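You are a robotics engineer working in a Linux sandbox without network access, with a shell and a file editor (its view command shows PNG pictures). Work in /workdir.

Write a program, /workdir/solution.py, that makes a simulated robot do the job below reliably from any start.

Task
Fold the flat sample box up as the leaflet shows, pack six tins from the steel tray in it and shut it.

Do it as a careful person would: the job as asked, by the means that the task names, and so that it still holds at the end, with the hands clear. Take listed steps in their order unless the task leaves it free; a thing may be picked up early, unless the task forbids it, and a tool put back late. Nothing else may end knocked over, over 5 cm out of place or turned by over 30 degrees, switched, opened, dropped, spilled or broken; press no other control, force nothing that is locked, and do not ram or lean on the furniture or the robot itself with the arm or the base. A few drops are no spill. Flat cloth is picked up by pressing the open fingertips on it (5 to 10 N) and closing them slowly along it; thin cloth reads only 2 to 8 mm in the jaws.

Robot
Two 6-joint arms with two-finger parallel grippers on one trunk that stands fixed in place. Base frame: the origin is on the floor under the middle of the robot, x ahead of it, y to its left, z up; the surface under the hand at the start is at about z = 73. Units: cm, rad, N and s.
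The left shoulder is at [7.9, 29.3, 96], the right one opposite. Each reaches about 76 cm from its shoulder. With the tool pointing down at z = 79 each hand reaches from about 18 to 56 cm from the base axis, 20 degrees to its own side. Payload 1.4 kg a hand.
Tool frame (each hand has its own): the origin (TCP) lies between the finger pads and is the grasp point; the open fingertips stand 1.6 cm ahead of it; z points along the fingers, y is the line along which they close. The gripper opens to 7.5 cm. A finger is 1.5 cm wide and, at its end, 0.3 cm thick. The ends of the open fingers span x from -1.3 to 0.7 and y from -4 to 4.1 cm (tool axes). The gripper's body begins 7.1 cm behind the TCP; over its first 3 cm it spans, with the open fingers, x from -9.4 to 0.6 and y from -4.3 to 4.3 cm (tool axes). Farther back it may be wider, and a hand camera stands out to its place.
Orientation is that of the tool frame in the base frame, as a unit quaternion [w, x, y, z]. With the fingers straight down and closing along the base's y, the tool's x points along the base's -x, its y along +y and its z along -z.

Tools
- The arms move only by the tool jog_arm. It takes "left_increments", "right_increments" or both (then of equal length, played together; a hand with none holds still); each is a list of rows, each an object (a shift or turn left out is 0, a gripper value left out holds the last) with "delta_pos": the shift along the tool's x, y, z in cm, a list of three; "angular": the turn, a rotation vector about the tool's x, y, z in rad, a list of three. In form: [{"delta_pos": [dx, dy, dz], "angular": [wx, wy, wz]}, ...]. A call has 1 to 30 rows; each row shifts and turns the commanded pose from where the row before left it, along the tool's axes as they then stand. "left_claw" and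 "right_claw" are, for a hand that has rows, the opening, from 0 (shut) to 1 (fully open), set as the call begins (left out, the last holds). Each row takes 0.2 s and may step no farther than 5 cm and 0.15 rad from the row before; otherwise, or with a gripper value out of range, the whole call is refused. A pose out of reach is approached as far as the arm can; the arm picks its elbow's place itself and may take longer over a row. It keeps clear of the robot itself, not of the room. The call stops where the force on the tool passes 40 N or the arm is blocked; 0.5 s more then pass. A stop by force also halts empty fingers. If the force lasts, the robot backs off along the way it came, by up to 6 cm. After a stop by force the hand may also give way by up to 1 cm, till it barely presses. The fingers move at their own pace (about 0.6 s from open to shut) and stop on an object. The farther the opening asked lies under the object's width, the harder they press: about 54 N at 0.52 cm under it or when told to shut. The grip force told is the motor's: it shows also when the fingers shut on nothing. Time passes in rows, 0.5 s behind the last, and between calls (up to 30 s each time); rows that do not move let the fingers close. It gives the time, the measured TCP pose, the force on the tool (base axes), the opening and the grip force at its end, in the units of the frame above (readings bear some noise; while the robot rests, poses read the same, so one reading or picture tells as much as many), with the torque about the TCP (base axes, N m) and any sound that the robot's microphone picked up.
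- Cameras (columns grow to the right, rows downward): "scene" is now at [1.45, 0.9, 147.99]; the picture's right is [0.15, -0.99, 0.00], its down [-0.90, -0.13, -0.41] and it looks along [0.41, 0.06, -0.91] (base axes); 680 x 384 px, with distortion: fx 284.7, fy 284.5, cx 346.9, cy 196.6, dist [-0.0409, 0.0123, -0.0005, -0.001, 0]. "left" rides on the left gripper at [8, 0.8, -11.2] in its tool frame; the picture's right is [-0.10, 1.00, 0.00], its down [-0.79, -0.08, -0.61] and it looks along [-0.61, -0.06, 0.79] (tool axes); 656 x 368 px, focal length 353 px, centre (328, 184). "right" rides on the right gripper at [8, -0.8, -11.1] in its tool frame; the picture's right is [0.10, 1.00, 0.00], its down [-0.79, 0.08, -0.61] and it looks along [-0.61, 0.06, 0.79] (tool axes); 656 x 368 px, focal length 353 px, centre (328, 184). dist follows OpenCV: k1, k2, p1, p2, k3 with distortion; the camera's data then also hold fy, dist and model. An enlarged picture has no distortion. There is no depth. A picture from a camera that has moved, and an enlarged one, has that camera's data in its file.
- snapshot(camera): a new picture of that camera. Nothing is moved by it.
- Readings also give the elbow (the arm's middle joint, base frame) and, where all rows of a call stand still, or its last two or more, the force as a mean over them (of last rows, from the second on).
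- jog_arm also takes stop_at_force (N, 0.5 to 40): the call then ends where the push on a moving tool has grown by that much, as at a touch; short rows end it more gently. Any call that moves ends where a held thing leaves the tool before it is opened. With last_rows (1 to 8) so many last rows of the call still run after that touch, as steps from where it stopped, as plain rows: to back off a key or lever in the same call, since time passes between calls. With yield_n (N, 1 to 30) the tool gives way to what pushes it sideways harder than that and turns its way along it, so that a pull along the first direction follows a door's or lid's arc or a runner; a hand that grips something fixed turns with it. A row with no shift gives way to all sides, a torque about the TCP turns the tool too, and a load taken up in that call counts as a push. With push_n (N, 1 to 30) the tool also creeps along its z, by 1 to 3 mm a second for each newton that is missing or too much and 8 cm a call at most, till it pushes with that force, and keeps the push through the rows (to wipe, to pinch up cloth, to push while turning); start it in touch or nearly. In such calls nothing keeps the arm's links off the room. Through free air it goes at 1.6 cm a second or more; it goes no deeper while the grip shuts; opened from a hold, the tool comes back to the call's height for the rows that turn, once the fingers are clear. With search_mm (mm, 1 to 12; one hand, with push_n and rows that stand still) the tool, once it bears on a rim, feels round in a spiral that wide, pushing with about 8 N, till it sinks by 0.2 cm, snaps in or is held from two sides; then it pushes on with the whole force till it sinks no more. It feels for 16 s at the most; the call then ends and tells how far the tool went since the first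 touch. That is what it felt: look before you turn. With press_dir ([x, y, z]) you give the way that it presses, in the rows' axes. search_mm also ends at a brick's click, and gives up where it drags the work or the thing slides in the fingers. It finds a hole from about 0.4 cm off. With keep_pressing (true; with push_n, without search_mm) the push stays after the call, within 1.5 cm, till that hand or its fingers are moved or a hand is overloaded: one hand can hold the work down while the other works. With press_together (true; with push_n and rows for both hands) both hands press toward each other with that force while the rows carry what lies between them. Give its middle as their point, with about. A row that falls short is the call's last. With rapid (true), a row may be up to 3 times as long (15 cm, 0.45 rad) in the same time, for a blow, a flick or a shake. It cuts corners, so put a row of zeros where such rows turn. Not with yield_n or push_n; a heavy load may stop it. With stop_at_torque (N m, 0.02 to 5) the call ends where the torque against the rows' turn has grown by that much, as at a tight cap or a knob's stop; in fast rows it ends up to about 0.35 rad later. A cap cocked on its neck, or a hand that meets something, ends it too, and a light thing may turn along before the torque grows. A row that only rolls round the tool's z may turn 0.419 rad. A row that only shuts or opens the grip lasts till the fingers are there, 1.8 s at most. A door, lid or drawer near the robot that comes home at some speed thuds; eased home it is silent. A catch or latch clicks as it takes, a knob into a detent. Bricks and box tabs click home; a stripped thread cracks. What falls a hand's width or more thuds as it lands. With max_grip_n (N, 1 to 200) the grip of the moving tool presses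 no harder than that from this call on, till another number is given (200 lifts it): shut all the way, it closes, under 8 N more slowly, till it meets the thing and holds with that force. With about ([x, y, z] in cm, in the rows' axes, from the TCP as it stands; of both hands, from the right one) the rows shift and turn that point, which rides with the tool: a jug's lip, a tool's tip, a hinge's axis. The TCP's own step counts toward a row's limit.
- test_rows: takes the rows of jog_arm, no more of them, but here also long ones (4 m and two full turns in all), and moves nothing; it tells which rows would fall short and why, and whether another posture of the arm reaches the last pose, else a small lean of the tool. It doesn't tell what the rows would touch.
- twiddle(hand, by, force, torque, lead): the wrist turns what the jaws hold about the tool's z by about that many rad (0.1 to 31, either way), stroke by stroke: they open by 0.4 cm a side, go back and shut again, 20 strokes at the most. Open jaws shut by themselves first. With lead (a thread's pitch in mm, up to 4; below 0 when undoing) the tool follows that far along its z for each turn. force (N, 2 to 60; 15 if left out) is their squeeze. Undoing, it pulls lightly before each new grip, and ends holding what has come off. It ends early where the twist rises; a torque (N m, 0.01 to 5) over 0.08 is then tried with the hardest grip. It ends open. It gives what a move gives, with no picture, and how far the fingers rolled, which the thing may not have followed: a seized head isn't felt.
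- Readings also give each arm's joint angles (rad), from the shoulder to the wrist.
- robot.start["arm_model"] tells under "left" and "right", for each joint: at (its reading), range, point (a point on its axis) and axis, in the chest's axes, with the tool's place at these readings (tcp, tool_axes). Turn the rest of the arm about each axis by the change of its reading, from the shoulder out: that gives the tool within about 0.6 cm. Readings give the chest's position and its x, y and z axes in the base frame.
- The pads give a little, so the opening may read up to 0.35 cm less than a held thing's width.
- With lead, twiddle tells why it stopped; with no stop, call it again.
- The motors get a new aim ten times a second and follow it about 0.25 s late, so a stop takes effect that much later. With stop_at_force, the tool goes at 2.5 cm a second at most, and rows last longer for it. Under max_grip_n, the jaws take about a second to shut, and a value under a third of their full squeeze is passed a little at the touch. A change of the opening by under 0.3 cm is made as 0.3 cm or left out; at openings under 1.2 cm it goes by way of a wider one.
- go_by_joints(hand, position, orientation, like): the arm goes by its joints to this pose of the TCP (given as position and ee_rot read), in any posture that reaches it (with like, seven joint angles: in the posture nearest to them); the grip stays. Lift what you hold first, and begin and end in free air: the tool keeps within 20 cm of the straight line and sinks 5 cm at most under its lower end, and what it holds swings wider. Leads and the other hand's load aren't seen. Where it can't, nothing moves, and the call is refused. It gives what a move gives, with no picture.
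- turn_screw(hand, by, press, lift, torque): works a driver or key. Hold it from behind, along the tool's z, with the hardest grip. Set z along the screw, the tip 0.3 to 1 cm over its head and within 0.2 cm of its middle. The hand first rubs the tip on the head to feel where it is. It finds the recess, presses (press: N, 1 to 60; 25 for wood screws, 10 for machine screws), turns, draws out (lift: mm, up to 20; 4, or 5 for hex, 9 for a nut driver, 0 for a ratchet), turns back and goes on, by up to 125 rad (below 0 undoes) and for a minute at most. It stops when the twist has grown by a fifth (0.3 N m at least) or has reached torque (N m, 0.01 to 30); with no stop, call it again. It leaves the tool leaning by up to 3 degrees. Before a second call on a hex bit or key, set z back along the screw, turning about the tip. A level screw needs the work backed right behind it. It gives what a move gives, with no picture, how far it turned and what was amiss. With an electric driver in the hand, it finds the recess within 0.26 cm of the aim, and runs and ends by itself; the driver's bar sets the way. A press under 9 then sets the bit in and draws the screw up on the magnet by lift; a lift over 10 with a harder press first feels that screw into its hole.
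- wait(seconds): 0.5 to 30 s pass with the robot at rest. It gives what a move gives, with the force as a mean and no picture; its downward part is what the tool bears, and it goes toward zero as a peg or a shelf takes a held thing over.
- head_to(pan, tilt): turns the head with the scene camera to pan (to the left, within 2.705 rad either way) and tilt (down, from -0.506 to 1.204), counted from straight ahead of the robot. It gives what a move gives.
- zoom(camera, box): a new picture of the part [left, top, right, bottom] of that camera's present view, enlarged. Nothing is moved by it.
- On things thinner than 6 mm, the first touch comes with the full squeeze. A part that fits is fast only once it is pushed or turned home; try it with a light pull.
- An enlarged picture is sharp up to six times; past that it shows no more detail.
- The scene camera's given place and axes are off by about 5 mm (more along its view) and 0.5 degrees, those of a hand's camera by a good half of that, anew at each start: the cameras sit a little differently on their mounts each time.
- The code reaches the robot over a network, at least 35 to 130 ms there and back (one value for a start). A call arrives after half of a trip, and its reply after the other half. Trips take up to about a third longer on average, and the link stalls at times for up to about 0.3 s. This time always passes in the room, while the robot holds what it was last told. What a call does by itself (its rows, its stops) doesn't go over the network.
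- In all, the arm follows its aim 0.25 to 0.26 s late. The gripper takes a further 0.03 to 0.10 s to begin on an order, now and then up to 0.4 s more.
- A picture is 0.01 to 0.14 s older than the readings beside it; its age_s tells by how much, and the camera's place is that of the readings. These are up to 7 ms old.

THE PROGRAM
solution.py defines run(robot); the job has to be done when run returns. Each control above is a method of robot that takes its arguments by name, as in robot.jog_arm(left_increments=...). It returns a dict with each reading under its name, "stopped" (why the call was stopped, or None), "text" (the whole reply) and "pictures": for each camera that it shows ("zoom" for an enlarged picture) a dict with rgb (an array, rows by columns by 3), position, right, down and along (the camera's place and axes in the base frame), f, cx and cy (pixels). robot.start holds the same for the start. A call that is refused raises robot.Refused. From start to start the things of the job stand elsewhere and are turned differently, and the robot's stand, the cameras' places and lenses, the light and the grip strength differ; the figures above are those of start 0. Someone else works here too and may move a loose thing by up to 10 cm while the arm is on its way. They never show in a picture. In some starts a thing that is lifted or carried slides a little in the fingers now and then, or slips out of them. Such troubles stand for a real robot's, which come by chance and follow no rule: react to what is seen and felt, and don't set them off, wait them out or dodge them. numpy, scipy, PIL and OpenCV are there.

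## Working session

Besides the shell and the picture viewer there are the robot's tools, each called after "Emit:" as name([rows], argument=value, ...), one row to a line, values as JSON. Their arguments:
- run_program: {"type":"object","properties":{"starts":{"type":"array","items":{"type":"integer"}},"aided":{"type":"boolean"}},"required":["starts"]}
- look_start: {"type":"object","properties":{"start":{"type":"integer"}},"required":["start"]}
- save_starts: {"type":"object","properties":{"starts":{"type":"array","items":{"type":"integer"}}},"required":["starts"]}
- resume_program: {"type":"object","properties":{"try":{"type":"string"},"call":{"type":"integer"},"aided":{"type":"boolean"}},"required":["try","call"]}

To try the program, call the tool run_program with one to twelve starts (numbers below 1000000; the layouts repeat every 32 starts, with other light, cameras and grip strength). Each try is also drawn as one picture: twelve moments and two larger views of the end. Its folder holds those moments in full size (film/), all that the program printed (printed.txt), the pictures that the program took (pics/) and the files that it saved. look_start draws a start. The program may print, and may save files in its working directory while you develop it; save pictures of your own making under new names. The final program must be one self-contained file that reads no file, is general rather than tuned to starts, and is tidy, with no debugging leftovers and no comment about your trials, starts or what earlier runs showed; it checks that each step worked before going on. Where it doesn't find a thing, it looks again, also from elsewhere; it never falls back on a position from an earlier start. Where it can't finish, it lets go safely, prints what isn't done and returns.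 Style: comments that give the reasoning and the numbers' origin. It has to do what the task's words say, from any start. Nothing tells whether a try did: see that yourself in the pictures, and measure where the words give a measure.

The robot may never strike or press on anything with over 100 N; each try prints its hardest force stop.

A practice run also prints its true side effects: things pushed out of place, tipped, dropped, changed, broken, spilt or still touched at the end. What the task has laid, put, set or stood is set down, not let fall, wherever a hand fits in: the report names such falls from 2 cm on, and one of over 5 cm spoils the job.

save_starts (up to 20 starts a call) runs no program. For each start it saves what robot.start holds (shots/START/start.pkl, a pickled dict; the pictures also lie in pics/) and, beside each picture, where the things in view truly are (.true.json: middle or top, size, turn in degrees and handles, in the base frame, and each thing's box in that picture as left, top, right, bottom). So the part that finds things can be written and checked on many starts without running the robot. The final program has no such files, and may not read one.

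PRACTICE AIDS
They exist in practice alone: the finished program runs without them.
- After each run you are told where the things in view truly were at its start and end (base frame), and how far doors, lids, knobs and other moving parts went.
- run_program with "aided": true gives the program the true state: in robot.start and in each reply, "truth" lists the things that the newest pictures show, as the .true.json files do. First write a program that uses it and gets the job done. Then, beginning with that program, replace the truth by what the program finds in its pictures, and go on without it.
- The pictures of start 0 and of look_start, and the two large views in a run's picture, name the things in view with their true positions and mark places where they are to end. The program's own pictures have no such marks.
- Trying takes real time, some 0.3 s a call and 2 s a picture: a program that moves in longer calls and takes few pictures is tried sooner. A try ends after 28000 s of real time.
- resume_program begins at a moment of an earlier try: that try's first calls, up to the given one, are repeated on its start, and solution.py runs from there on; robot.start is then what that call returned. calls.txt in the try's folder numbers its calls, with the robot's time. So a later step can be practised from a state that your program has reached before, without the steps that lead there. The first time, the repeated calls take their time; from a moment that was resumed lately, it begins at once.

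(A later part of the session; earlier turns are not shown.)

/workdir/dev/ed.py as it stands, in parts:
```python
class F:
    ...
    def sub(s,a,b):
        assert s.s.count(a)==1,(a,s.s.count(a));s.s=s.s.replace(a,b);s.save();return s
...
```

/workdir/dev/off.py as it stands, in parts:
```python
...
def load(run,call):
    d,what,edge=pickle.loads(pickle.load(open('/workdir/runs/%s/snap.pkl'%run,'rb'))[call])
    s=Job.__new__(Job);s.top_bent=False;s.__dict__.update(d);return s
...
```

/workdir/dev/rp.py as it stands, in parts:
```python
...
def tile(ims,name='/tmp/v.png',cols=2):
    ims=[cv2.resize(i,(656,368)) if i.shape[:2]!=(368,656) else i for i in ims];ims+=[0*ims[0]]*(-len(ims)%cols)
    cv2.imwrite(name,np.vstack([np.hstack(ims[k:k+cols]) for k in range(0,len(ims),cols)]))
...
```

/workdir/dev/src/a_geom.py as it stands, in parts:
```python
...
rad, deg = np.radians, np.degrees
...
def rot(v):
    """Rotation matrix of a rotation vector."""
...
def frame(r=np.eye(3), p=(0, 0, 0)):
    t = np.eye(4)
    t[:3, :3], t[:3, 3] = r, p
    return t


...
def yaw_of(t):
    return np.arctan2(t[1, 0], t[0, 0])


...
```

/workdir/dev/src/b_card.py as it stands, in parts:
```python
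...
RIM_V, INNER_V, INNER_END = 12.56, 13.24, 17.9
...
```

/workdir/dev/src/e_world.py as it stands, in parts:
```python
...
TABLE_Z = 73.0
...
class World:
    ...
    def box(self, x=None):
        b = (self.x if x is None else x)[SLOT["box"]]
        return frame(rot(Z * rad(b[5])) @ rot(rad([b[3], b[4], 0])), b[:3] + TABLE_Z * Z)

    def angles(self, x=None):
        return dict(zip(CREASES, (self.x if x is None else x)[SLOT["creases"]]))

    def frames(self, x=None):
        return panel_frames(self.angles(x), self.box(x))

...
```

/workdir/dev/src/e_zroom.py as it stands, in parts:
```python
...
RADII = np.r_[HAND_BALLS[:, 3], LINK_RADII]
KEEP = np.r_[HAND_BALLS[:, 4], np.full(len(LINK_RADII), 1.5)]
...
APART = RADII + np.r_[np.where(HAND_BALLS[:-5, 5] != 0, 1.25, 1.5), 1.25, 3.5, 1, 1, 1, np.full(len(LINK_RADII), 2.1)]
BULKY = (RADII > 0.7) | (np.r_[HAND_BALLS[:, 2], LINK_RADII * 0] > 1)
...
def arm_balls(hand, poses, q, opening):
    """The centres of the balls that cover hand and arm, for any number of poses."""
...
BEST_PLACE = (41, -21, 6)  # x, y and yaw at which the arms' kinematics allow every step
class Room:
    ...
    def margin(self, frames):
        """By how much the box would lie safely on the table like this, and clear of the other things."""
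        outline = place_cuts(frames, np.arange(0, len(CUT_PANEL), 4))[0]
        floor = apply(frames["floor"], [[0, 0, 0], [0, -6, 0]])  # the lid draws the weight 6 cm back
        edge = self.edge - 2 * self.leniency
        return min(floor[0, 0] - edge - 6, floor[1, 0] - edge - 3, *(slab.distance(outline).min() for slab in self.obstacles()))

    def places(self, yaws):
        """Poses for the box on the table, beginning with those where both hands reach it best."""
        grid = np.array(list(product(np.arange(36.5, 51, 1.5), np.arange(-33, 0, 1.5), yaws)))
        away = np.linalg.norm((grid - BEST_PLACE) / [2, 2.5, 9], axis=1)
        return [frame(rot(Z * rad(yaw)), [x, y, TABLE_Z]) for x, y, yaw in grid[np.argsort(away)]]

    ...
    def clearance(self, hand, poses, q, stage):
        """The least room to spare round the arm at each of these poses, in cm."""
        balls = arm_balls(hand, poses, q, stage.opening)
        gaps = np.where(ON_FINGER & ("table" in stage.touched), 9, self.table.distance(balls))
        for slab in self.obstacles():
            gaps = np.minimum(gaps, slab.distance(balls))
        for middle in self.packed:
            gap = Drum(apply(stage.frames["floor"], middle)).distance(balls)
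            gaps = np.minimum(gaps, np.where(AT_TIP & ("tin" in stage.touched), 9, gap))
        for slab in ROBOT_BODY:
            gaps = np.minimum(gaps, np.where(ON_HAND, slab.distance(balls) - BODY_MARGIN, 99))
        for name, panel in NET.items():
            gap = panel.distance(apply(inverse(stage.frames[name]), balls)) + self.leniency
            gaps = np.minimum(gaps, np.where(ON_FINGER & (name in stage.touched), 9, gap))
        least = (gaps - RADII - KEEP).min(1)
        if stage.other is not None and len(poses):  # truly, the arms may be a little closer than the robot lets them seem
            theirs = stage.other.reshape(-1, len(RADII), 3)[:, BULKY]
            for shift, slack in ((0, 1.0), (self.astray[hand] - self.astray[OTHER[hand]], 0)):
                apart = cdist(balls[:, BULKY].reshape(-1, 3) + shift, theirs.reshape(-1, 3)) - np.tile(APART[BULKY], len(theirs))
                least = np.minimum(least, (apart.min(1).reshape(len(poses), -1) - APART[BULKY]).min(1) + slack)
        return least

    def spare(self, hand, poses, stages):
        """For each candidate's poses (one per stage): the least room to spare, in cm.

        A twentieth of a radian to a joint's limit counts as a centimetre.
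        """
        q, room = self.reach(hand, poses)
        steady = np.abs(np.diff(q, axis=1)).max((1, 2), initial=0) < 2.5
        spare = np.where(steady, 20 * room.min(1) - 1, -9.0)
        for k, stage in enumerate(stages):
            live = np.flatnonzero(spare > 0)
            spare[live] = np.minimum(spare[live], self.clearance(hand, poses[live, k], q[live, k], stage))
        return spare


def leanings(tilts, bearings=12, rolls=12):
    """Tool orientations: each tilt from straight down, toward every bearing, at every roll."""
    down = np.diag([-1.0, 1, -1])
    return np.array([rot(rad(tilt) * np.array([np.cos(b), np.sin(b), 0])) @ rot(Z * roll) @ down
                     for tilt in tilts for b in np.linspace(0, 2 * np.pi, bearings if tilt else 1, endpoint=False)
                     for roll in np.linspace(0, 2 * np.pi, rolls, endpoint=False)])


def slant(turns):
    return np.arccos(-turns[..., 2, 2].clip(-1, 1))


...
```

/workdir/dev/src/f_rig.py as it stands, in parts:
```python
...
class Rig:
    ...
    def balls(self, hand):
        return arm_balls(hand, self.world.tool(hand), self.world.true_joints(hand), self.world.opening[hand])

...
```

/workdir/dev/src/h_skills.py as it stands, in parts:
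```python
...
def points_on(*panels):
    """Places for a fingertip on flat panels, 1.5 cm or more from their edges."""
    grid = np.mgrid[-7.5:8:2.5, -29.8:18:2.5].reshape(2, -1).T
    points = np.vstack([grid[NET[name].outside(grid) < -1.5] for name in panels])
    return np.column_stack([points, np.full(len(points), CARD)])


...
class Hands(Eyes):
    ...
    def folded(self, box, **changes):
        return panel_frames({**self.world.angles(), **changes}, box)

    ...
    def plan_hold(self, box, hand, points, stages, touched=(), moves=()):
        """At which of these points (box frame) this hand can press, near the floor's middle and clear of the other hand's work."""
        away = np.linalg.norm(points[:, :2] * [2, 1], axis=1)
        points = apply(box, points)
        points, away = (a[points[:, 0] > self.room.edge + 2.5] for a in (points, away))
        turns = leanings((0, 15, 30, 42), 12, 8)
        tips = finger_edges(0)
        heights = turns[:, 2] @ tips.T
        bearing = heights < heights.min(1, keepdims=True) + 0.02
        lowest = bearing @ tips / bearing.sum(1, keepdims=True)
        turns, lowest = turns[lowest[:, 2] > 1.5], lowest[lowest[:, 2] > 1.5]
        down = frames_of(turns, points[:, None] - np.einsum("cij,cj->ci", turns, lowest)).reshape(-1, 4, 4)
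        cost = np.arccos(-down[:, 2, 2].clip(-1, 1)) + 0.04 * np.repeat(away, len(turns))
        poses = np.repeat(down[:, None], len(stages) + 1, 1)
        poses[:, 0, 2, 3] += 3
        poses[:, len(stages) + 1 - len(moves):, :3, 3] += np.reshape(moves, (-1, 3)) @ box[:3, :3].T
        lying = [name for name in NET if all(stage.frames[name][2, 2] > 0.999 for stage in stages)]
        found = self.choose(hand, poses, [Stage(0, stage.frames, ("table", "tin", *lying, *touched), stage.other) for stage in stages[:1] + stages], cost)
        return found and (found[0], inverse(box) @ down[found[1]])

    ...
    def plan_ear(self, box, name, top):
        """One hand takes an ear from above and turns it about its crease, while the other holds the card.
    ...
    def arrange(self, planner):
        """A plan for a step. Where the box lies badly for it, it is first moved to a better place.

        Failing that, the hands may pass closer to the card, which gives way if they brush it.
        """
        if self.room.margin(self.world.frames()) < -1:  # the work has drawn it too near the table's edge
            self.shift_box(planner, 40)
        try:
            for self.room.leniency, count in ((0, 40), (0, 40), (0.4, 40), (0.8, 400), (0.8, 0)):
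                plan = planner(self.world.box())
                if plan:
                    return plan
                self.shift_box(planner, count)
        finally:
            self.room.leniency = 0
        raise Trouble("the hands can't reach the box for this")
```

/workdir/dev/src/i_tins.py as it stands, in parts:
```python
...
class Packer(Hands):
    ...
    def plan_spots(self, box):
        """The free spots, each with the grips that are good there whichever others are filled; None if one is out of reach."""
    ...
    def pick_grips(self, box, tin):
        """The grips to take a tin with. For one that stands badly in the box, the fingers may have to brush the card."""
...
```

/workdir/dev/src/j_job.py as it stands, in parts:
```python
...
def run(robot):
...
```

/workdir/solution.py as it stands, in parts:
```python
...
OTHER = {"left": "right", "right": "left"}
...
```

```bash
cd /workdir; cat dev/src/a_geom.py dev/src/b_card.py; cat dev/src/f_rig.py
```

```text
import re
from contextlib import suppress
from copy import copy
from itertools import islice, permutations, product

import cv2
import numpy as np
from scipy.optimize import linear_sum_assignment
from scipy.spatial.distance import cdist
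from scipy.spatial.transform import Rotation

X, Y, Z = np.eye(3)
rad, deg = np.radians, np.degrees


def unit(v):
    v = np.asarray(v, float)
    return v / np.linalg.norm(v, axis=-1, keepdims=True)


def rot(v):
    """Rotation matrix of a rotation vector."""
    angle = float(np.linalg.norm(v))
    if angle < 1e-12:
        return np.eye(3)
    x, y, z = np.asarray(v) / angle
    k = np.array([[0, -z, y], [z, 0, -x], [-y, x, 0]])
    return np.eye(3) + np.sin(angle) * k + (1 - np.cos(angle)) * k @ k


def rotvec(m):
    return Rotation.from_matrix(m).as_rotvec()


def frame(r=np.eye(3), p=(0, 0, 0)):
    t = np.eye(4)
    t[:3, :3], t[:3, 3] = r, p
    return t


def inverse(t):
    return frame(t[:3, :3].T, -t[:3, :3].T @ t[:3, 3])


def yaw_of(t):
    return np.arctan2(t[1, 0], t[0, 0])


def apply(t, points):
    return np.asarray(points, float) @ t[:3, :3].T + t[:3, 3]


def turn_about(point, v):
    """The rigid motion that turns by the rotation vector v about a point."""
    r = rot(v)
    return frame(r, point - r @ point)


def axes(z, x_hint):
    """Tool axes with the fingers along z and x as near to x_hint as can be."""
    z = unit(z)
    x = unit(x_hint - z * (z @ np.asarray(x_hint, float)))
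    return np.column_stack([x, np.cross(z, x), z])


# ---------------------------------------------------------------- the card
# Box frame: the origin is under the middle of the floor panel, v (its y) runs
# toward the front wall, u (its x) toward the "far" side, z up. The net was
# measured in rectified, enlarged pictures of the flat box (cm).
CARD = 0.3
SIDE_U, SIDE_TOP = 9.65, 14.62
EAR_V, WALL_V = 7.33, 7.66
RIM_V, INNER_V, INNER_END = 12.56, 13.24, 17.9
WING_U, FLAP_V, FLAP_END = 9.21, -26.9, -31.1
TIN_RADIUS, TIN_HEIGHT = 2.3, 2.2


class Slab:
    """A convex outline between two heights."""

    def __init__(self, outline, low, high):
        self.outline, self.low, self.high = np.array(outline, float), low, high
        self.ends = np.roll(self.outline, -1, axis=0)
        along = unit(self.ends - self.outline)
        area = np.sum(self.outline[:, 0] * self.ends[:, 1] - self.outline[:, 1] * self.ends[:, 0])
        self.normals = np.sign(area) * np.column_stack([along[:, 1], -along[:, 0]])
        self.offsets = np.sum(self.outline * self.normals, 1)

    def outside(self, points):
        """How far points lie outside the outline."""
        return (points[..., :2] @ self.normals.T - self.offsets).max(-1)

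    def distance(self, points):
        side, over = self.outside(points), np.maximum(self.low - points[..., 2], points[..., 2] - self.high)
        return np.where((side > 0) & (over > 0), np.hypot(side, over), np.maximum(side, over))


class Drum(Slab):
    """The body of a tin that stands upright."""

    def __init__(self, middle):
        self.middle, self.low, self.high = middle, middle[2] - TIN_HEIGHT / 2, middle[2] + TIN_HEIGHT / 2

    def outside(self, points):
        return np.linalg.norm(points[..., :2] - self.middle[:2], axis=-1) - TIN_RADIUS

    def corners(self):
        return np.array([self.middle + rot(Z * angle) @ [TIN_RADIUS + 0.2, 0, z * TIN_HEIGHT / 2]
                         for angle in rad(np.arange(0, 360, 30)) for z in (1, -1)])


class Panel(Slab):
    """A rigid piece of the net, hinged to its parent along a crease."""

    def __init__(self, parent, pivot, outward, outline, creases):
        super().__init__(outline, 0, CARD)
        self.parent = parent
        self.pivot = np.array([*pivot, CARD / 2])
        self.outward = np.array([*outward, 0.0])
        self.axis = np.cross(self.outward, Z)  # a positive turn lifts the panel
        self.cuts = [cut for i, cut in enumerate(zip(self.outline, self.ends, self.normals)) if i not in creases]


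def build_net():
    def band(w0, v0, w1, v1):
        return [(w0, v0), (w1, v1), (-w1, v1), (-w0, v0)]

    net = {"floor": Panel(None, (0, 0), (1, 0), band(SIDE_U, -WALL_V, SIDE_U, WALL_V), (0, 1, 2, 3))}
    net["front"] = Panel("floor", (0, WALL_V), (0, 1), band(9.87, WALL_V, 9.87, RIM_V), (1, 3))
    net["rim"] = Panel("front", (0, RIM_V), (0, 1), band(9.45, RIM_V, 9.4, INNER_V), (1, 3))
    net["inner"] = Panel("rim", (0, INNER_V), (0, 1), band(9.4, INNER_V, 9.08, INNER_END), (1, 3))
    net["back"] = Panel("floor", (0, -WALL_V), (0, -1), band(9.72, -WALL_V, 9.72, -RIM_V), (1, 3))
    net["lid"] = Panel("back", (0, -RIM_V), (0, -1), band(9.3, -RIM_V, 9.3, FLAP_V), (0, 1, 2, 3))
    net["flap"] = Panel("lid", (0, FLAP_V), (0, -1), band(8.7, FLAP_V, 7.72, FLAP_END), (3,))
    wing = [(WING_U, -13.35), (10.1, -13.55), (10.7, -13.95), (11.8, -15.05), (12.6, -16.3),
            (13.35, -17.8), (13.35, -24.75), (WING_U, -26.45)]
    for name, s in (("far", 1), ("near", -1)):
        side = [(SIDE_U, -EAR_V), (SIDE_TOP, -EAR_V), (SIDE_TOP, EAR_V), (SIDE_U, EAR_V)]
        net[name] = Panel("floor", (s * SIDE_U, 0), (s, 0), np.multiply(side, (s, 1)), (0, 2, 3))
        ear = [(10.05, EAR_V), (14.43, EAR_V), (14.43, 11.15), (13.4, 13.15), (10.05, 13.15)]
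        for end, e in (("front", 1), ("back", -1)):
            net[f"{name} {end} ear"] = Panel(name, (0, e * EAR_V), (0, e), np.multiply(ear, (s, e)), (0,))
        net[f"{name} wing"] = Panel("lid", (s * WING_U, 0), (s, 0), np.multiply(wing, (s, 1)), (7,))
    # The inner wall's free edge carries two tabs, and the floor two slots for them.
    for a, b, v in ((-9.08, -7.3, INNER_END), (-6.9, -3.8, 18.2), (-3.4, 3.4, INNER_END),
                    (3.8, 6.9, 18.2), (7.3, 9.08, INNER_END)):
        net["inner"].cuts.append((np.array([a, v]), np.array([b, v]), np.array([0.0, 1.0])))
    for s in (1, -1):
        for v, n in ((6.7, 1.0), (7.2, -1.0)):
            net["floor"].cuts.append((np.array([s * 3.7, v]), np.array([s * 7.0, v]), np.array([0.0, n])))
    return net


NET = build_net()
CREASES = [name for name in NET if name != "floor"]


def panel_frames(angles, base=np.eye(4)):
    """For each panel, the motion that takes it from the flat net to its place."""
    frames = {"floor": base}
    for name in CREASES:
        panel = NET[name]
        frames[name] = frames[panel.parent] @ turn_about(panel.pivot, rad(angles.get(name, 0.0)) * panel.axis)
    return frames


def cut_samples(pitch=0.5):
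    """Points on the cut edges, on both faces: panel, place, outward direction, face's normal."""
    rows = []
    for k, panel in enumerate(NET.values()):
        for a, b, n in panel.cuts:
            count = max(1, int(np.linalg.norm(b - a) / pitch))
            for t in (np.arange(count) + 0.5) / count:
                for z, face in ((CARD, 1), (0, -1)):
                    rows.append([k, *(a + t * (b - a)), z, *n, 0, 0, 0, face])
    rows = np.array(rows)
    return rows[:, 0].astype(int), rows[:, 1:4], rows[:, 4:7], rows[:, 7:10]


CUT_PANEL, CUT_POINT, CUT_OUT, CUT_FACE = cut_samples()


# ---------------------------------------------------------------- moving and looking
class Trouble(Exception):
    """A step did not go as it should."""


class Jam(Trouble):
    """The card resists more than a crease does."""


class Overload(Trouble):
    """The robot has stopped because the force on a tool read over 40 N."""


def shifted(pose, by):
    return frame(pose[:3, :3], pose[:3, 3] + by)


def between(a, b, share):
    turn = rot(share * rotvec(a[:3, :3].T @ b[:3, :3]))
    return frame(a[:3, :3] @ turn, a[:3, 3] + share * (b[:3, 3] - a[:3, 3]))


def gap_between(a, b):
    """Distance and angle between two poses."""
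    return np.linalg.norm(b[:3, 3] - a[:3, 3]), np.linalg.norm(rotvec(a[:3, :3].T @ b[:3, :3]))


def read_pose(reply, hand):
    return frame(Rotation.from_quat(np.roll(reply[hand + "_ee_rot"], -1)).as_matrix(), reply[hand + "_position"])


STIFFNESS = np.array([300.0, 380.0, 290.0, 13.0, 11.0, 12.0])  # N m per rad
GIVE = 0.01  # cm per N that pads and gears give, unseen by the readings
TIN_GRIP = np.array([-0.25, 0, 0.9])  # where a tin's axis crosses the pads
# Where the hands wait: high, and out of the head camera's way.
PARKED = {"left": frame(axes(-Z, [-1, -0.3, 0]), [30, 38, 99]), "right": frame(axes(-Z, -X), [32, -46, 99])}


class Rig:
    """The robot's calls in terms of true poses, and the world model kept up with them."""

    def __init__(self, robot):
        self.robot, self.world = robot, World()
        self.last = robot.start
        self.world.note_readings(self.last)
        self.aim = {hand: read_pose(self.last, hand) for hand in HANDS}  # as commanded
        self.room = Room()
        self.held = {}  # the true poses of hands that hold the box
        self.carrying = {}  # for a hand that has a tin: where it took it
        self.claw = dict.fromkeys(HANDS, 1.0)  # as commanded
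        self.clicks = 0
        self.random = np.random.default_rng(0)

    def call(self, name, **arguments):
        try:
            reply = getattr(self.robot, name)(**arguments)
        except self.robot.Refused as refusal:
            raise Trouble(f"{name} was refused: {refusal}") from refusal
        self.clicks += sum(line.count("click") for line in reply["text"].split("heard:")[1:])
        if "left_position" in reply:
            self.last = reply
            self.world.note_readings(reply)
        return reply

    def command(self, hand, pose, push=None, at=None):
        """What to command for the tool to be at this pose while it pushes with a force at a point."""
        if push is None:
            return self.world.reading_for(hand, pose)
        reading = self.world.reading_for(hand, shifted(pose, GIVE * push))
        q = arm_angles(hand, reading)[0]
        unloaded, points, joint_axes = arm_chain(hand, q)
        at = apply(pose, TIP * Z) if at is None else at
        torque = np.sum(joint_axes * np.cross(at - points, push), 1) / 100
        return arm_chain(hand, q + torque / STIFFNESS)[0] @ inverse(unloaded) @ reading

    def play(self, paths, speed, resumes=3, **options):
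        """Run through commanded poses, both hands in step, at about speed cm/s."""
        paths = {hand: [self.aim[hand], *path] for hand, path in paths.items()}
        legs = max(map(len, paths.values())) - 1
        rows = {hand: [path[0]] for hand, path in paths.items()}
        for leg in range(legs):
            ends = {hand: (path[min(leg, len(path) - 1)], path[min(leg + 1, len(path) - 1)]) for hand, path in paths.items()}
            shift, turn = np.max([gap_between(*pair) for pair in ends.values()], 0)
            count = int(max(1, np.ceil(max(shift, 8 * turn) / (0.2 * speed)), np.ceil(max(shift / 4.5, turn / 0.14))))
            for hand, pair in ends.items():
                rows[hand] += [between(*pair, (k + 1) / count) for k in range(count)]
        total = max(map(len, rows.values())) - 1
        self.claw = {hand: options.get(hand + "_claw", claw) for hand, claw in self.claw.items()}
        for first in range(0, total, 30):
            steps = {hand + "_increments": [{"delta_pos": d[:3, 3].tolist(), "angular": rotvec(d[:3, :3]).tolist()}
                                            for d in (inverse(a) @ b for a, b in zip(poses[first:first + 30], poses[first + 1:]))]
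                     for hand, poses in rows.items()}
            reply = self.call("jog_arm", **steps, **options)
            cut_short = reply["stopped"] or "out of reach" in reply["text"]
            for hand in rows:
                self.aim[hand] = read_pose(reply, hand) if cut_short else rows[hand][min(first + 30, total)]
            # The robot takes card that touches both open jaws for a held thing, and stops where it comes free.
            freed = re.search(r"row (\d+) \((\w+) hand\): the held thing left", reply["text"])
            if freed and self.claw[freed[2]] > 0 and resumes:
                return self.play({hand: poses[first + int(freed[1]):] for hand, poses in rows.items()}, 1.05 * speed, resumes - 1, **options)
            if cut_short:
                reason = reply["stopped"] or "a pose was out of reach"
                raise (Overload if "force on the tool" in reason else Trouble)(reason)
        return reply

    def move(self, hand, poses, speed=10, opening=None, grip=None, push=None):
        options = {} if opening is None else {hand + "_claw": float(np.clip(opening / OPEN, 0, 1))}
        if grip is not None:
            options["max_grip_n"] = grip
        return self.play({hand: [self.command(hand, pose, push) for pose in np.reshape(poses, (-1, 4, 4))]}, speed, **options)

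    def set_jaws(self, hand, opening, grip=None, rows=3):
        options = {hand + "_claw": float(np.clip(opening / OPEN, 0, 1)), **({} if grip is None else {"max_grip_n": grip})}
        return self.play({hand: [self.aim[hand]] * rows}, 10, **options)

    def force(self, hand):
        return np.array(self.last[hand + "_wrist_force"])

    def bear_down(self, hand, pose, at, force, split=None):
        """Press on something level, by feel. Gives the pose at which the tool just bears.

        With split (a level direction and a distance), both open fingertips are
        to bear: the hand is rocked till the load lies that far from between them.
        """
        _, points, joint_axes = arm_chain(hand, arm_angles(hand, pose)[0])
        levers = np.cross(joint_axes, at - points)
        stiffness = np.linalg.inv(levers.T @ (levers / STIFFNESS[:, None]) / 100 + GIVE * np.eye(3))[2, 2]
        # The tips must stick before the joints are commanded to take a load, or they would stray.
        for sink in 3 / stiffness + np.arange(8) * max(0.2, 5 / stiffness):
            self.move(hand, shifted(pose, -sink * Z), speed=3)
            if self.force(hand)[2] > 6:
                break
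        else:
            raise Trouble("nothing to press on")
        sink, rock, step = sink - (self.force(hand)[2] - 1) / stiffness, 0.0, 0.0
        axis, most = np.cross(split[0], Z) if split else X, 1.0
        for _ in range(6):
            seated = shifted(turn_about(at, rock * axis) @ pose, -sink * Z)
            self.play({hand: [self.command(hand, seated, -force * Z, at)]}, 4)
            felt = self.force(hand)[2] - 1
            off = 100 * (self.last[hand + "_moment"] @ axis) / max(felt, 8) - split[1] if split else 0.0
            # Once both tips bear, a degree moves the load from one to the other, so the steps halve.
            most /= 2 if off * step < 0 else 1
            # Beyond the table's edge the second tip never bears; 2.4 degrees put it well below the card.
            step = 0.0 if -2 < off < 0.8 else np.clip(rock + rad(most) * np.sign(off), -0.07, 0.042) - rock
            if abs(felt - force) < 4 and abs(step) < 0.003:
                break
            sink += np.clip((force - felt) / stiffness, -0.4, 0.4) - 0.25 * OPEN * min(step, 0)
            rock += step
        return seated

    def steer(self, targets, speed=7, push=None, **options):
        """A step to true poses under a load that changes slowly, as that of a yielding crease does.

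        Each joint is commanded as far beyond its goal as it last trailed its command.
        """
        paths = {}
        for hand, pose in targets.items():
            trail = arm_angles(hand, self.aim[hand])[0] - arm_angles(hand, read_pose(self.last, hand))[0]
            reading = self.command(hand, pose, (push or {}).get(hand))
            q = arm_angles(hand, reading)[0]
            paths[hand] = [arm_chain(hand, q + trail)[0] @ inverse(arm_chain(hand, q)[0]) @ reading]
        return self.play(paths, speed, **options)

    def here(self, hand):
        """The true pose at which the tool is meant to rest."""
        return self.world.pose_for(hand, self.aim[hand])

    def balls(self, hand):
        return arm_balls(hand, self.world.tool(hand), self.world.true_joints(hand), self.world.opening[hand])

    def route(self, hand, goal, opening):
        """The shortest clear way, as poses with the room round each: straight in the joints, by way of a place near each end."""
        ends = np.array([self.here(hand), goal])
        stage = Stage(opening, self.world.frames(), other=self.balls(OTHER[hand]))
        tight = self.room.clearance(hand, ends, arm_angles(hand, ends)[0], stage)

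        def line(a, b, pitch):
            """Poses so many radians apart, and the room round each."""
            q = np.linspace(a, b, 2 + int(np.abs(b - a).max() / pitch))[1:]
            poses = np.array([arm_chain(hand, angles)[0] for angles in q])
            return poses, self.room.clearance(hand, poses, q, stage)

        def clear(a, b):
            # A quick test, then one so fine that no fingertip slips through a panel. Close to a tight end the way may be tight too.
            return all(np.all(room >= (tight - 0.15 + 0.12 * cdist(poses[:, :3, 3], ends[:, :3, 3])).min(1).clip(None, 0.3))
                       for poses, room in (line(a, b, pitch) for pitch in (0.1, 0.025)))

        def aside(pose, q):
            """Joint angles for places higher up, drawn back and aside that can be reached from this one."""
            inward = unit((arm_base(hand) - pose[:3, 3]) * [1, 1, 0])
            shifts = [height * (Z + share * inward) for height in (0, 6, 12, 20) for share in (0, 0.6)]
            shifts += [height * Z + way for height in (0, 5) for way in (-5 * pose[:3, 2], -10 * pose[:3, 2], 7 * X, -7 * X, 7 * Y, -7 * Y)]
            vias, room = self.room.reach(hand, frames_of(pose[:3, :3], pose[:3, 3] + np.array(shifts[2:])))
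            return [via for via in vias[room > 0.06] if clear(q, via)]

        def scattered(pose, q):
            """The same for the roomiest of many random postures: near a joint's limit, the hand has to turn to get out."""
            poses = np.array([arm_chain(hand, via)[0] for via in q + self.random.normal(0, 0.22, (400, 6))])
            vias, room = self.room.reach(hand, poses)
            poses, vias = poses[room > 0.06], vias[room > 0.06]
            vias = vias[np.argsort(-self.room.clearance(hand, poses, vias, stage))]
            return list(islice((via for via in vias[:120] if clear(q, via)), 12))

        def ways():
            start, end = q = arm_angles(hand, ends)[0]
            yield q
            for around in (aside, scattered):
                firsts, lasts = ([angles, *around(pose, angles)] for pose, angles in zip(ends, q))
                for middle in ([], [arm_angles(hand, PARKED[hand])[0]]):
                    found = [np.array([start, a, *middle, b, end]) for a in firsts for b in lasts]
                    yield from sorted(found, key=lambda way: np.linalg.norm(np.diff(way, axis=0), axis=1).sum())[::1 + len(found) // 150]

        for q in ways():
            legs = [(a, b) for a, b in zip(q, q[1:]) if np.any(a != b)]
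            if all(clear(a, b) for a, b in sorted(legs, key=lambda leg: -np.abs(leg[0] - leg[1]).max())):
                return [step for a, b in legs for step in zip(*line(a, b, 0.025))]
        return None

    def travel(self, hand, goal, opening=None):
        present = self.world.opening[hand]
        way = self.route(hand, goal, present if opening is None else opening)
        if way is None:
            raise Trouble(f"no clear way for the {hand} hand")
        rows = [self.here(hand)] * (3 if opening is not None and opening < present - 1 else 1)  # the jaws narrow first
        # The arm cuts corners by up to half a row, so the rows are short where there is little room.
        for pose, room in way[:-1]:
            shift, turn = gap_between(rows[-1], pose)
            if max(shift, 30 * turn) > np.clip(1 + room, 1.5, 3.2):
                rows.append(pose)
        self.move(hand, [*rows[1:], goal], speed=22, opening=opening, grip=None if opening is None else 200)
        # In free air the tool follows within 0.5 cm; more means that a stop has changed the robot's command.
        shift, turn = gap_between(self.aim[hand], read_pose(self.last, hand))
        if shift > 0.7 or turn > 0.03:
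            self.aim[hand] = read_pose(self.last, hand)
            self.move(hand, goal)

    def unhold(self, hand):
        if hand in self.held:
            pose = self.held.pop(hand)
            self.move(hand, [pose, shifted(pose, 3 * Z)], speed=8)

    def draw_back(self, hand, pose):
        """Withdraw by 5 cm: along the fingers and up, or as nearly so as the arm can."""
        inward = unit((arm_base(hand) - pose[:3, 3]) * [1, 1, 0])
        ends = [shifted(pose, 5 * unit(way)) for way in (0.4 * Z - pose[:3, 2], -pose[:3, 2], Z, Z + 0.6 * inward, Z - 0.6 * inward, Z + 1.5 * inward)]
        self.move(hand, max(ends, key=lambda end: min(self.room.reach(hand, end)[1], 0.05)), speed=7)

    def park(self, hand):
        """Take a hand out of the way. Where the model knows no clear way from it, it first draws back."""
        self.unhold(hand)
        for _ in range(4):
            here = self.here(hand)
            if gap_between(here, PARKED[hand])[0] < 3:
                return
            with suppress(Trouble):
                if self.route(hand, PARKED[hand], self.world.opening[hand]) is not None:
                    return self.travel(hand, PARKED[hand])
                self.draw_back(hand, here)
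        raise Trouble(f"no clear way to park the {hand} hand")
```

```bash
cd /workdir; export OMP_NUM_THREADS=1 OPENBLAS_NUM_THREADS=1; cat > dev/t.py <<'E'
exec(open('/workdir/dev/off.py').read())
import cProfile,pstats
s=load('fk16',0);s.room.leniency=0
print(len(RADII),BULKY.sum(),s.world.angles(),s.world.box()[:3,3],deg(yaw_of(s.world.box())),s.room.edge,[k.outline for k in s.room.standing])
b=frame(rot(Z*rad(13)),[36.5,-25.5,TABLE_Z])
cProfile.run("print(s.plan_ear(b,'far front ear',143))",'/tmp/prof')
pstats.Stats('/tmp/prof').sort_stats('tottime').print_stats(12)
E
timeout 300 python3 dev/t.py
```

```text
120 68 {'front': np.float64(0.0), 'rim': np.float64(0.0), 'inner': np.float64(0.0), 'back': np.float64(0.0), 'lid': np.float64(0.0), 'flap': np.float64(0.0), 'far': np.float64(80.0), 'far front ear': np.float64(-8.0), 'far back ear': np.float64(80.0), 'far wing': np.float64(0.0), 'near': np.float64(80.0), 'near front ear': np.float64(-8.0), 'near back ear': np.float64(80.0), 'near wing': np.float64(0.0)} [ 36.5 -21.   73. ] -1.0 20.350375258319048 [array([[ 55. , -36.8],
       [ 75. , -46.8],
       [ 75. ,   8.2],
       [ 55. ,   5.2]])]
None
Sat Dec 26 20:50:11 2026    /tmp/prof

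         789203 function calls in 10.424 seconds

   Ordered by: internal time
   List reduced from 174 to 12 due to restriction <12>

   ncalls  tottime  percall  cumtime  percall filename:lineno(function)
       96    3.749    0.039    3.749    0.039 {built-in method scipy.spatial._distance_pybind.cdist_euclidean}
   166900    2.492    0.000    2.492    0.000 {method 'reduce' of 'numpy.ufunc' objects}
      492    1.868    0.004    9.331    0.019 <string>:894(clearance)
    14760    0.499    0.000    2.393    0.000 <string>:93(distance)
      153    0.492    0.003    0.583    0.004 <string>:357(arm_angles)
    11823    0.348    0.000    1.669    0.000 <string>:89(outside)
     7386    0.186    0.000    0.187    0.000 <string>:49(apply)
      570    0.157    0.000    0.157    0.000 {built-in method numpy._core._multiarray_umath.c_einsum}
     2952    0.083    0.000    0.224    0.000 <string>:104(outside)
       24    0.072    0.003   10.261    0.428 <string>:1570(choose)
   151776    0.045    0.000    1.126    0.000 {method 'min' of 'numpy.ndarray' objects}
      564    0.041    0.000    0.224    0.000 <string>:828(arm_balls)
```

```bash
cd /workdir; export OMP_NUM_THREADS=1 OPENBLAS_NUM_THREADS=1; cat > /tmp/e.py <<'E'
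exec(open('/workdir/dev/ed.py').read())
f=F('e_zroom')
f.sub('''        least = (gaps - RADII - KEEP).min(1)
        if stage.other is not None and len(poses):  # truly, the arms may be a little closer than the robot lets them seem
            theirs = stage.other.reshape(-1, len(RADII), 3)[:, BULKY]
            for shift, slack in ((0, 1.0), (self.astray[hand] - self.astray[OTHER[hand]], 0)):
                apart = cdist(balls[:, BULKY].reshape(-1, 3) + shift, theirs.reshape(-1, 3)) - np.tile(APART[BULKY], len(theirs))
                least = np.minimum(least, (apart.min(1).reshape(len(poses), -1) - APART[BULKY]).min(1) + slack)
        return least
''','''        return np.minimum((gaps - RADII - KEEP).min(1), self.apart(hand, balls, stage.other, BULKY))

    def apart(self, hand, balls, other, counted):
        """The room to spare from the other arm. Truly, the arms may be a little closer than the robot lets them seem."""
        least = np.full(len(balls), np.inf)
        if other is not None and len(balls):
            theirs = other.reshape(-1, len(RADII), 3)[:, counted]
            for shift, slack in ((0, 1.0), (self.astray[hand] - self.astray[OTHER[hand]], 0)):
                gaps = cdist(balls[:, counted].reshape(-1, 3) + shift, theirs.reshape(-1, 3)) - np.tile(APART[counted], len(theirs))
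                least = np.minimum(least, (gaps.min(1).reshape(len(balls), -1) - APART[counted]).min(1) + slack)
        return least
''')
f.sub('''        for k, stage in enumerate(stages):
            live = np.flatnonzero(spare > 0)
''','''        for k, stage in enumerate(stages):
            if stage.other is not None:  # a quick test with the biggest balls rules most out
                spare = np.minimum(spare, self.apart(hand, arm_balls(hand, poses[:, k], q[:, k], stage.opening), stage.other, RADII > 3))
        for k, stage in enumerate(stages):
            live = np.flatnonzero(spare > 0)
''')
f=F('h_skills')
f.sub("leanings((0, 15, 30, 42), 12, 8)","leanings((0, 15, 30, 42, 52), 12, 8)")
E
cat dev/ed.py; python3 /tmp/e.py; timeout 300 python3 dev/t.py
```

```text
class F:
    def __init__(s,name): s.p='/workdir/dev/src/'+name+'.py';s.s=open(s.p).read()
    def sub(s,a,b):
        assert s.s.count(a)==1,(a,s.s.count(a));s.s=s.s.replace(a,b);s.save();return s
    def cut(s,a,b,new):
        i=s.s.index(a);j=s.s.index(b,i) if b else len(s.s);s.s=s.s[:i]+new+s.s[j:];s.save();return s
    def save(s): open(s.p,'w').write(s.s)
120 68 {'front': np.float64(0.0), 'rim': np.float64(0.0), 'inner': np.float64(0.0), 'back': np.float64(0.0), 'lid': np.float64(0.0), 'flap': np.float64(0.0), 'far': np.float64(80.0), 'far front ear': np.float64(-8.0), 'far back ear': np.float64(80.0), 'far wing': np.float64(0.0), 'near': np.float64(80.0), 'near front ear': np.float64(-8.0), 'near back ear': np.float64(80.0), 'near wing': np.float64(0.0)} [ 36.5 -21.   73. ] -1.0 20.350375258319048 [array([[ 55. , -36.8],
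       [ 75. , -46.8],
       [ 75. ,   8.2],
       [ 55. ,   5.2]])]
None
Sat Dec 26 20:50:38 2026    /tmp/prof

         988443 function calls in 3.192 seconds

   Ordered by: internal time
   List reduced from 175 to 12 due to restriction <12>

   ncalls  tottime  percall  cumtime  percall filename:lineno(function)
      171    0.593    0.003    0.700    0.004 <string>:357(arm_angles)
   204636    0.540    0.000    0.540    0.000 {method 'reduce' of 'numpy.ufunc' objects}
      846    0.469    0.001    0.469    0.001 {built-in method numpy._core._multiarray_umath.c_einsum}
      316    0.414    0.001    0.414    0.001 {built-in method scipy.spatial._distance_pybind.cdist_euclidean}
    19080    0.156    0.000    0.365    0.000 <string>:93(distance)
      768    0.140    0.000    0.712    0.001 <string>:910(apart)
       24    0.091    0.004    2.991    0.125 <string>:1577(choose)
      840    0.085    0.000    0.603    0.001 <string>:828(arm_balls)
      636    0.075    0.000    0.825    0.001 <string>:894(clearance)
    15279    0.063    0.000    0.165    0.000 <string>:89(outside)
   185156    0.057    0.000    0.516    0.000 {method 'min' of 'numpy.ndarray' objects}
     6306    0.044    0.000    0.081    0.000 <string>:21(rot)
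```

```bash
cd /workdir; (timeout 560 python3 dev/fake.py a 4 7 28 & timeout 560 python3 dev/fake.py b 16 21; wait)
```

```text
16 e 20 37,-9,-8 FAIL slow folding the far front ear in 122 calls 50s ['dr36.5,-21.0,-8.0', 'sr36.5,-21.0,-1.0'] []
4 e 35 51,-14,8 FAIL slow folding the far front ear in 127 calls 50s ['dr45.5,-19.5,8.0', 'sr44.0,-21.0,-1.0', 'sr44.0,-21.0,6.0'] []
21 e 20 35,-17,-22 FAIL slow folding the far front ear in 114 calls 49s ['sr36.5,-21.0,-1.0'] []
7 e 35 49,-17,31 OK 519 calls 67s ['dr44.0,-21.0,31.0', 'sr44.0,-21.0,6.0', 'sr42.5,-25.5,-1.0', 'sr44.0,-22.5,13.0', 'sr44.0,-21.0,6.0', 'sr44.0,-21.0,-1.0', 'sr44.0,-21.0,6.0'] []
28 e 30 52,-25,6 FAIL packing the tins packing the tins 376 calls 29s ['dr41.0,-25.5,6.0', 'sr41.0,-24.0,-1.0', 'sr41.0,-21.0,13.0'] ['While packing the tins: no hand reaches both a tin and its spot.']
```

```bash
cd /workdir; export OMP_NUM_THREADS=1 OPENBLAS_NUM_THREADS=1; cat > dev/t.py <<'E'
exec(open('/workdir/dev/off.py').read())
import sys
n=int(sys.argv[1])
s=load('fk%d'%n,0);s.room.leniency=0;print(n,np.round(deg(s.room.offsets['right'])),np.round(deg(s.room.offsets['left'])),s.room.astray)
for x in ((42.5,45.5) if n<10 else (30.5,33.5,36.5)):
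    for yaw in (-22,-8,6,20):
        row='';t=time.time()
        for y in np.arange(-33,4,4.5):
            b=frame(rot(Z*rad(yaw)),[x,y,TABLE_Z]);m=s.room.margin(s.folded(b))
            p=m>0 and s.plan_ear(b,'far front ear',143)
            row+=' %s'%('%s%d'%(p[0].hand[0],round(deg(np.arccos(p[0].stages[3].frames['far'][2,2])))) if p else '  .' if m>0 else '  x')+('/%2.0f'%deg(slant(p[1][:3,:3])) if p else '   ')
        print(x,'%3d'%yaw,row,round(time.time()-t),flush=True)
E
(timeout 280 python3 dev/t.py 16 > /tmp/o1 & (timeout 140 python3 dev/t.py 21; timeout 140 python3 dev/t.py 4) > /tmp/o2; wait); cat /tmp/o1 /tmp/o2
```

```text
16 [ 0. -2.  1. -1.  1.  3.] [ 1.  0.  2.  1. -1. -1.] {'left': array([-0.37, -1.71, -0.49]), 'right': array([ 0.35, -0.21, -1.31])}
30.5 -22  r80/52 r80/30 r80/30 r84/30 r84/30 r84/30 l80/15 l80/15   x    8
30.5  -8  r80/52 r80/52   .      .    r84/42 l84/ 0 l80/ 0 l80/ 0   x    19
30.5   6    .      .      .      .    l86/ 0 l80/ 0 l80/ 0 l80/ 0   x    23
30.5  20    .      .      .      .      .    l80/ 0 l80/ 0 l80/ 0   x    19
33.5 -22    .      .      .      .      .      .      .    l86/ 0   x    1
33.5  -8  r84/52 r86/52 r84/52 r84/52   .      .    l84/ 0 l80/ 0   x    8
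33.5   6    .      .      .      .      .    l84/ 0 l80/ 0 l80/ 0   x    23
33.5  20    .      .      .      .      .    l80/ 0 l80/ 0 l80/ 0   x    20
36.5 -22    .      .      .      .      .      .      .      .      x    0
36.5  -8    .      .      .      .      .      .      .      .      x    1
36.5   6  r84/52 r84/52 r84/52   .      .      .    l84/ 0 l80/ 0   x    8
36.5  20    .      .      x      x      x      x      x      x      x    5
21 [ 1. -0. -1. -6.  2.  4.] [ 2. -3.  3. -3. -1. -4.] {'left': array([-1.08, -0.27,  0.58]), 'right': array([ 2.18,  1.45, -0.72])}
30.5 -22  r80/42 r80/42 r80/42 r84/30 r84/42   x      x      x      x    4
30.5  -8  r80/52 r80/42 r80/42   .    r84/30   x      x      x      x    11
30.5   6    .      .      .      .    l86/ 0   x      x      x      x    19
30.5  20    .      .      .      .      .      x      x      x      x    16
33.5 -22    .      .      .      .      .      x      x      x      x    0
33.5  -8  r84/42 r86/42 r84/42 r84/52   .      x      x      x      x    6
33.5   6  r80/42 r80/42 r80/42   .      .      x      x      x      x    12
33.5  20    .      .      .      .      .      x      x      x      x    16
36.5 -22    .      .      .      .      .      x      x      x      x    0
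36.5  -8    .      .      .      .      .      x      x      x      x    0
36.5   6  r84/42 r84/42 r84/42   .      .      x      x      x      x    4
36.5  20  r80/52   x      x      x      x      x      x      x      x    1
4 [ 0.  1.  1. -2. -2.  7.] [-0.  1.  2. -7. -0. -3.] {'left': array([ 0.15, -1.93,  0.17]), 'right': array([-1.92,  1.32, -0.23])}
42.5 -22    .      .      .      .      x      x      x      x      x    0
42.5  -8  r84/52 r84/52   .      .      .      x      x      x      x    1
42.5   6    .      .      .      .      .      x      x      x      x    3
42.5  20    .      .      .      .      .      x      x      x      x    6
45.5 -22    .      .      .      .      .      x      x      x      x    0
45.5  -8    .      .      .      .      .      x      x      x      x    0
45.5   6  r86/52   .      .      .      .      x      x      x      x    1
45.5  20    .      .      .      .      .      x      x      x      x    3
```

```bash
cd /workdir; export OMP_NUM_THREADS=1 OPENBLAS_NUM_THREADS=1; cat > /tmp/e.py <<'E'
exec(open('/workdir/dev/ed.py').read())
f=F('e_zroom')
f.sub('''        """Poses for the box on the table, beginning with those where both hands reach it best."""
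        grid = np.array(list(product(np.arange(36.5, 51, 1.5), np.arange(-33, 0, 1.5), yaws)))
        away = np.linalg.norm((grid - BEST_PLACE) / [2, 2.5, 9], axis=1)
''','''        """Poses for the box on the table, beginning with those where both hands reach it best. Farther out they come sparser."""
        grid = np.array(list(product(np.arange(30.5, 51, 1.5), np.arange(-33, 4, 1.5), yaws)))
        away = np.linalg.norm((grid - BEST_PLACE) / [2, 2.5, 9], axis=1)
        away += 1.5 * np.maximum(away - 2, 0) * np.any((grid[:, :2] - grid[0, :2]) % 3, axis=1)
''')
f=F('h_skills')
f.sub("grid = np.mgrid[-7.5:8:2.5, -29.8:18:2.5].reshape(2, -1).T","grid = np.array(list(product(np.arange(-7.5, 8, 2.5), [*np.arange(-29.8, 16, 2.5), INNER_END - 1.55])))")
f.sub("((0, 40), (0, 40), (0.4, 40), (0.8, 400), (0.8, 0))","((0, 100), (0, 100), (0.4, 100), (0.8, 400), (0.8, 0))")
E
python3 /tmp/e.py; export SLOW=200; (timeout 560 python3 dev/fake.py a 4 21 & timeout 560 python3 dev/fake.py b 16 ; cat > dev/t.py <<'E'
exec(open('/workdir/dev/off.py').read())
s=load('fk28',0);s.room.leniency=0
box=s.world.box();print(box[:3,3],deg(yaw_of(box)),s.room.edge,np.round(s.room.loose,1),np.round(s.room.packed,1),[k.outline for k in s.room.standing],np.round(deg(s.room.offsets['right'])),np.round(deg(s.room.offsets['left'])))
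for tin in s.room.loose: print(tin,{k:round(v[0],2) for k,v in s.pick_grips(box,tin).items()})
for sp,pl in s.plan_spots(box): print(sp,{k:round(v[0],2) for k,v in pl.items()})
E
python3 dev/t.py; wait)
```

```text
4 e 35 51,-14,8 OK 547 calls 57s ['dr45.5,-18.0,8.0', 'sr44.0,-21.0,-1.0', 'sr44.0,-21.0,6.0', 'sr45.5,-27.0,13.0', 'sr44.0,-21.0,6.0', 'sr44.0,-21.0,-1.0', 'sr44.0,-21.0,6.0', 'sr42.5,-21.0,20.0', 'sr44.0,-21.0,6.0'] []
16 e 20 37,-9,-8 FAIL slow folding the far front ear in 122 calls 205s ['dr36.5,-21.0,-8.0', 'sr36.5,-21.0,-1.0'] []
[ 41. -21.  73.] 13.0 30.777750903973235 [[48.6 11.5 74.5]
 [45.4  1.3 74.5]
 [52.1  4.8 74.5]] [[ 5.6  2.6  1.4]
 [ 0.  -3.3  1.4]
 [-5.5 -3.3  1.4]] [array([[ 69.74, -52.8 ],
       [ 89.74, -62.8 ],
       [ 89.74,  -7.8 ],
       [ 69.74, -10.8 ]])] [ 1. -1.  2. -6.  3.  0.] [ 0. -1.  0. -2.  1. -2.]
[48.61 11.49 74.5 ] {('left', 0): np.float64(-0.1), ('left', 15): np.float64(-0.46), ('left', -15): np.float64(-0.25), ('left', 28): np.float64(-1.6), ('left', -28): np.float64(-0.24), ('left', -40): np.float64(-0.25), ('right', -40): np.float64(-1.0)}
[45.4   1.28 74.5 ] {('left', 0): np.float64(-0.1), ('right', 0): np.float64(-0.63), ('left', 15): np.float64(-0.79), ('right', 15): np.float64(-0.7), ('left', -15): np.float64(-0.38), ('right', -15): np.float64(-0.5), ('left', 28): np.float64(-0.67), ('left', -28): np.float64(-0.31), ('right', -28): np.float64(-0.43), ('left', -40): np.float64(-0.31), ('right', -40): np.float64(-0.41)}
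[52.11  4.78 74.5 ] {('left', 15): np.float64(-0.97), ('left', -15): np.float64(-1.08), ('left', 28): np.float64(-1.09), ('left', -28): np.float64(-0.6), ('right', -28): np.float64(-1.34), ('left', -40): np.float64(-0.6), ('right', -40): np.float64(-0.9)}
[ 5.55 -3.3   1.4 ] {('right', -28): np.float64(-0.57)}
[0.  2.6 1.4] {('right', 0): np.float64(-0.23), ('right', -15): np.float64(-0.22), ('right', -28): np.float64(-0.26)}
[-5.55  2.6   1.4 ] {('right', 0): np.float64(0.07), ('right', -15): np.float64(0.06)}
21 e 20 35,-17,-22 FAIL slow folding the far front ear in 114 calls 203s ['sr36.5,-21.0,-1.0'] []
```

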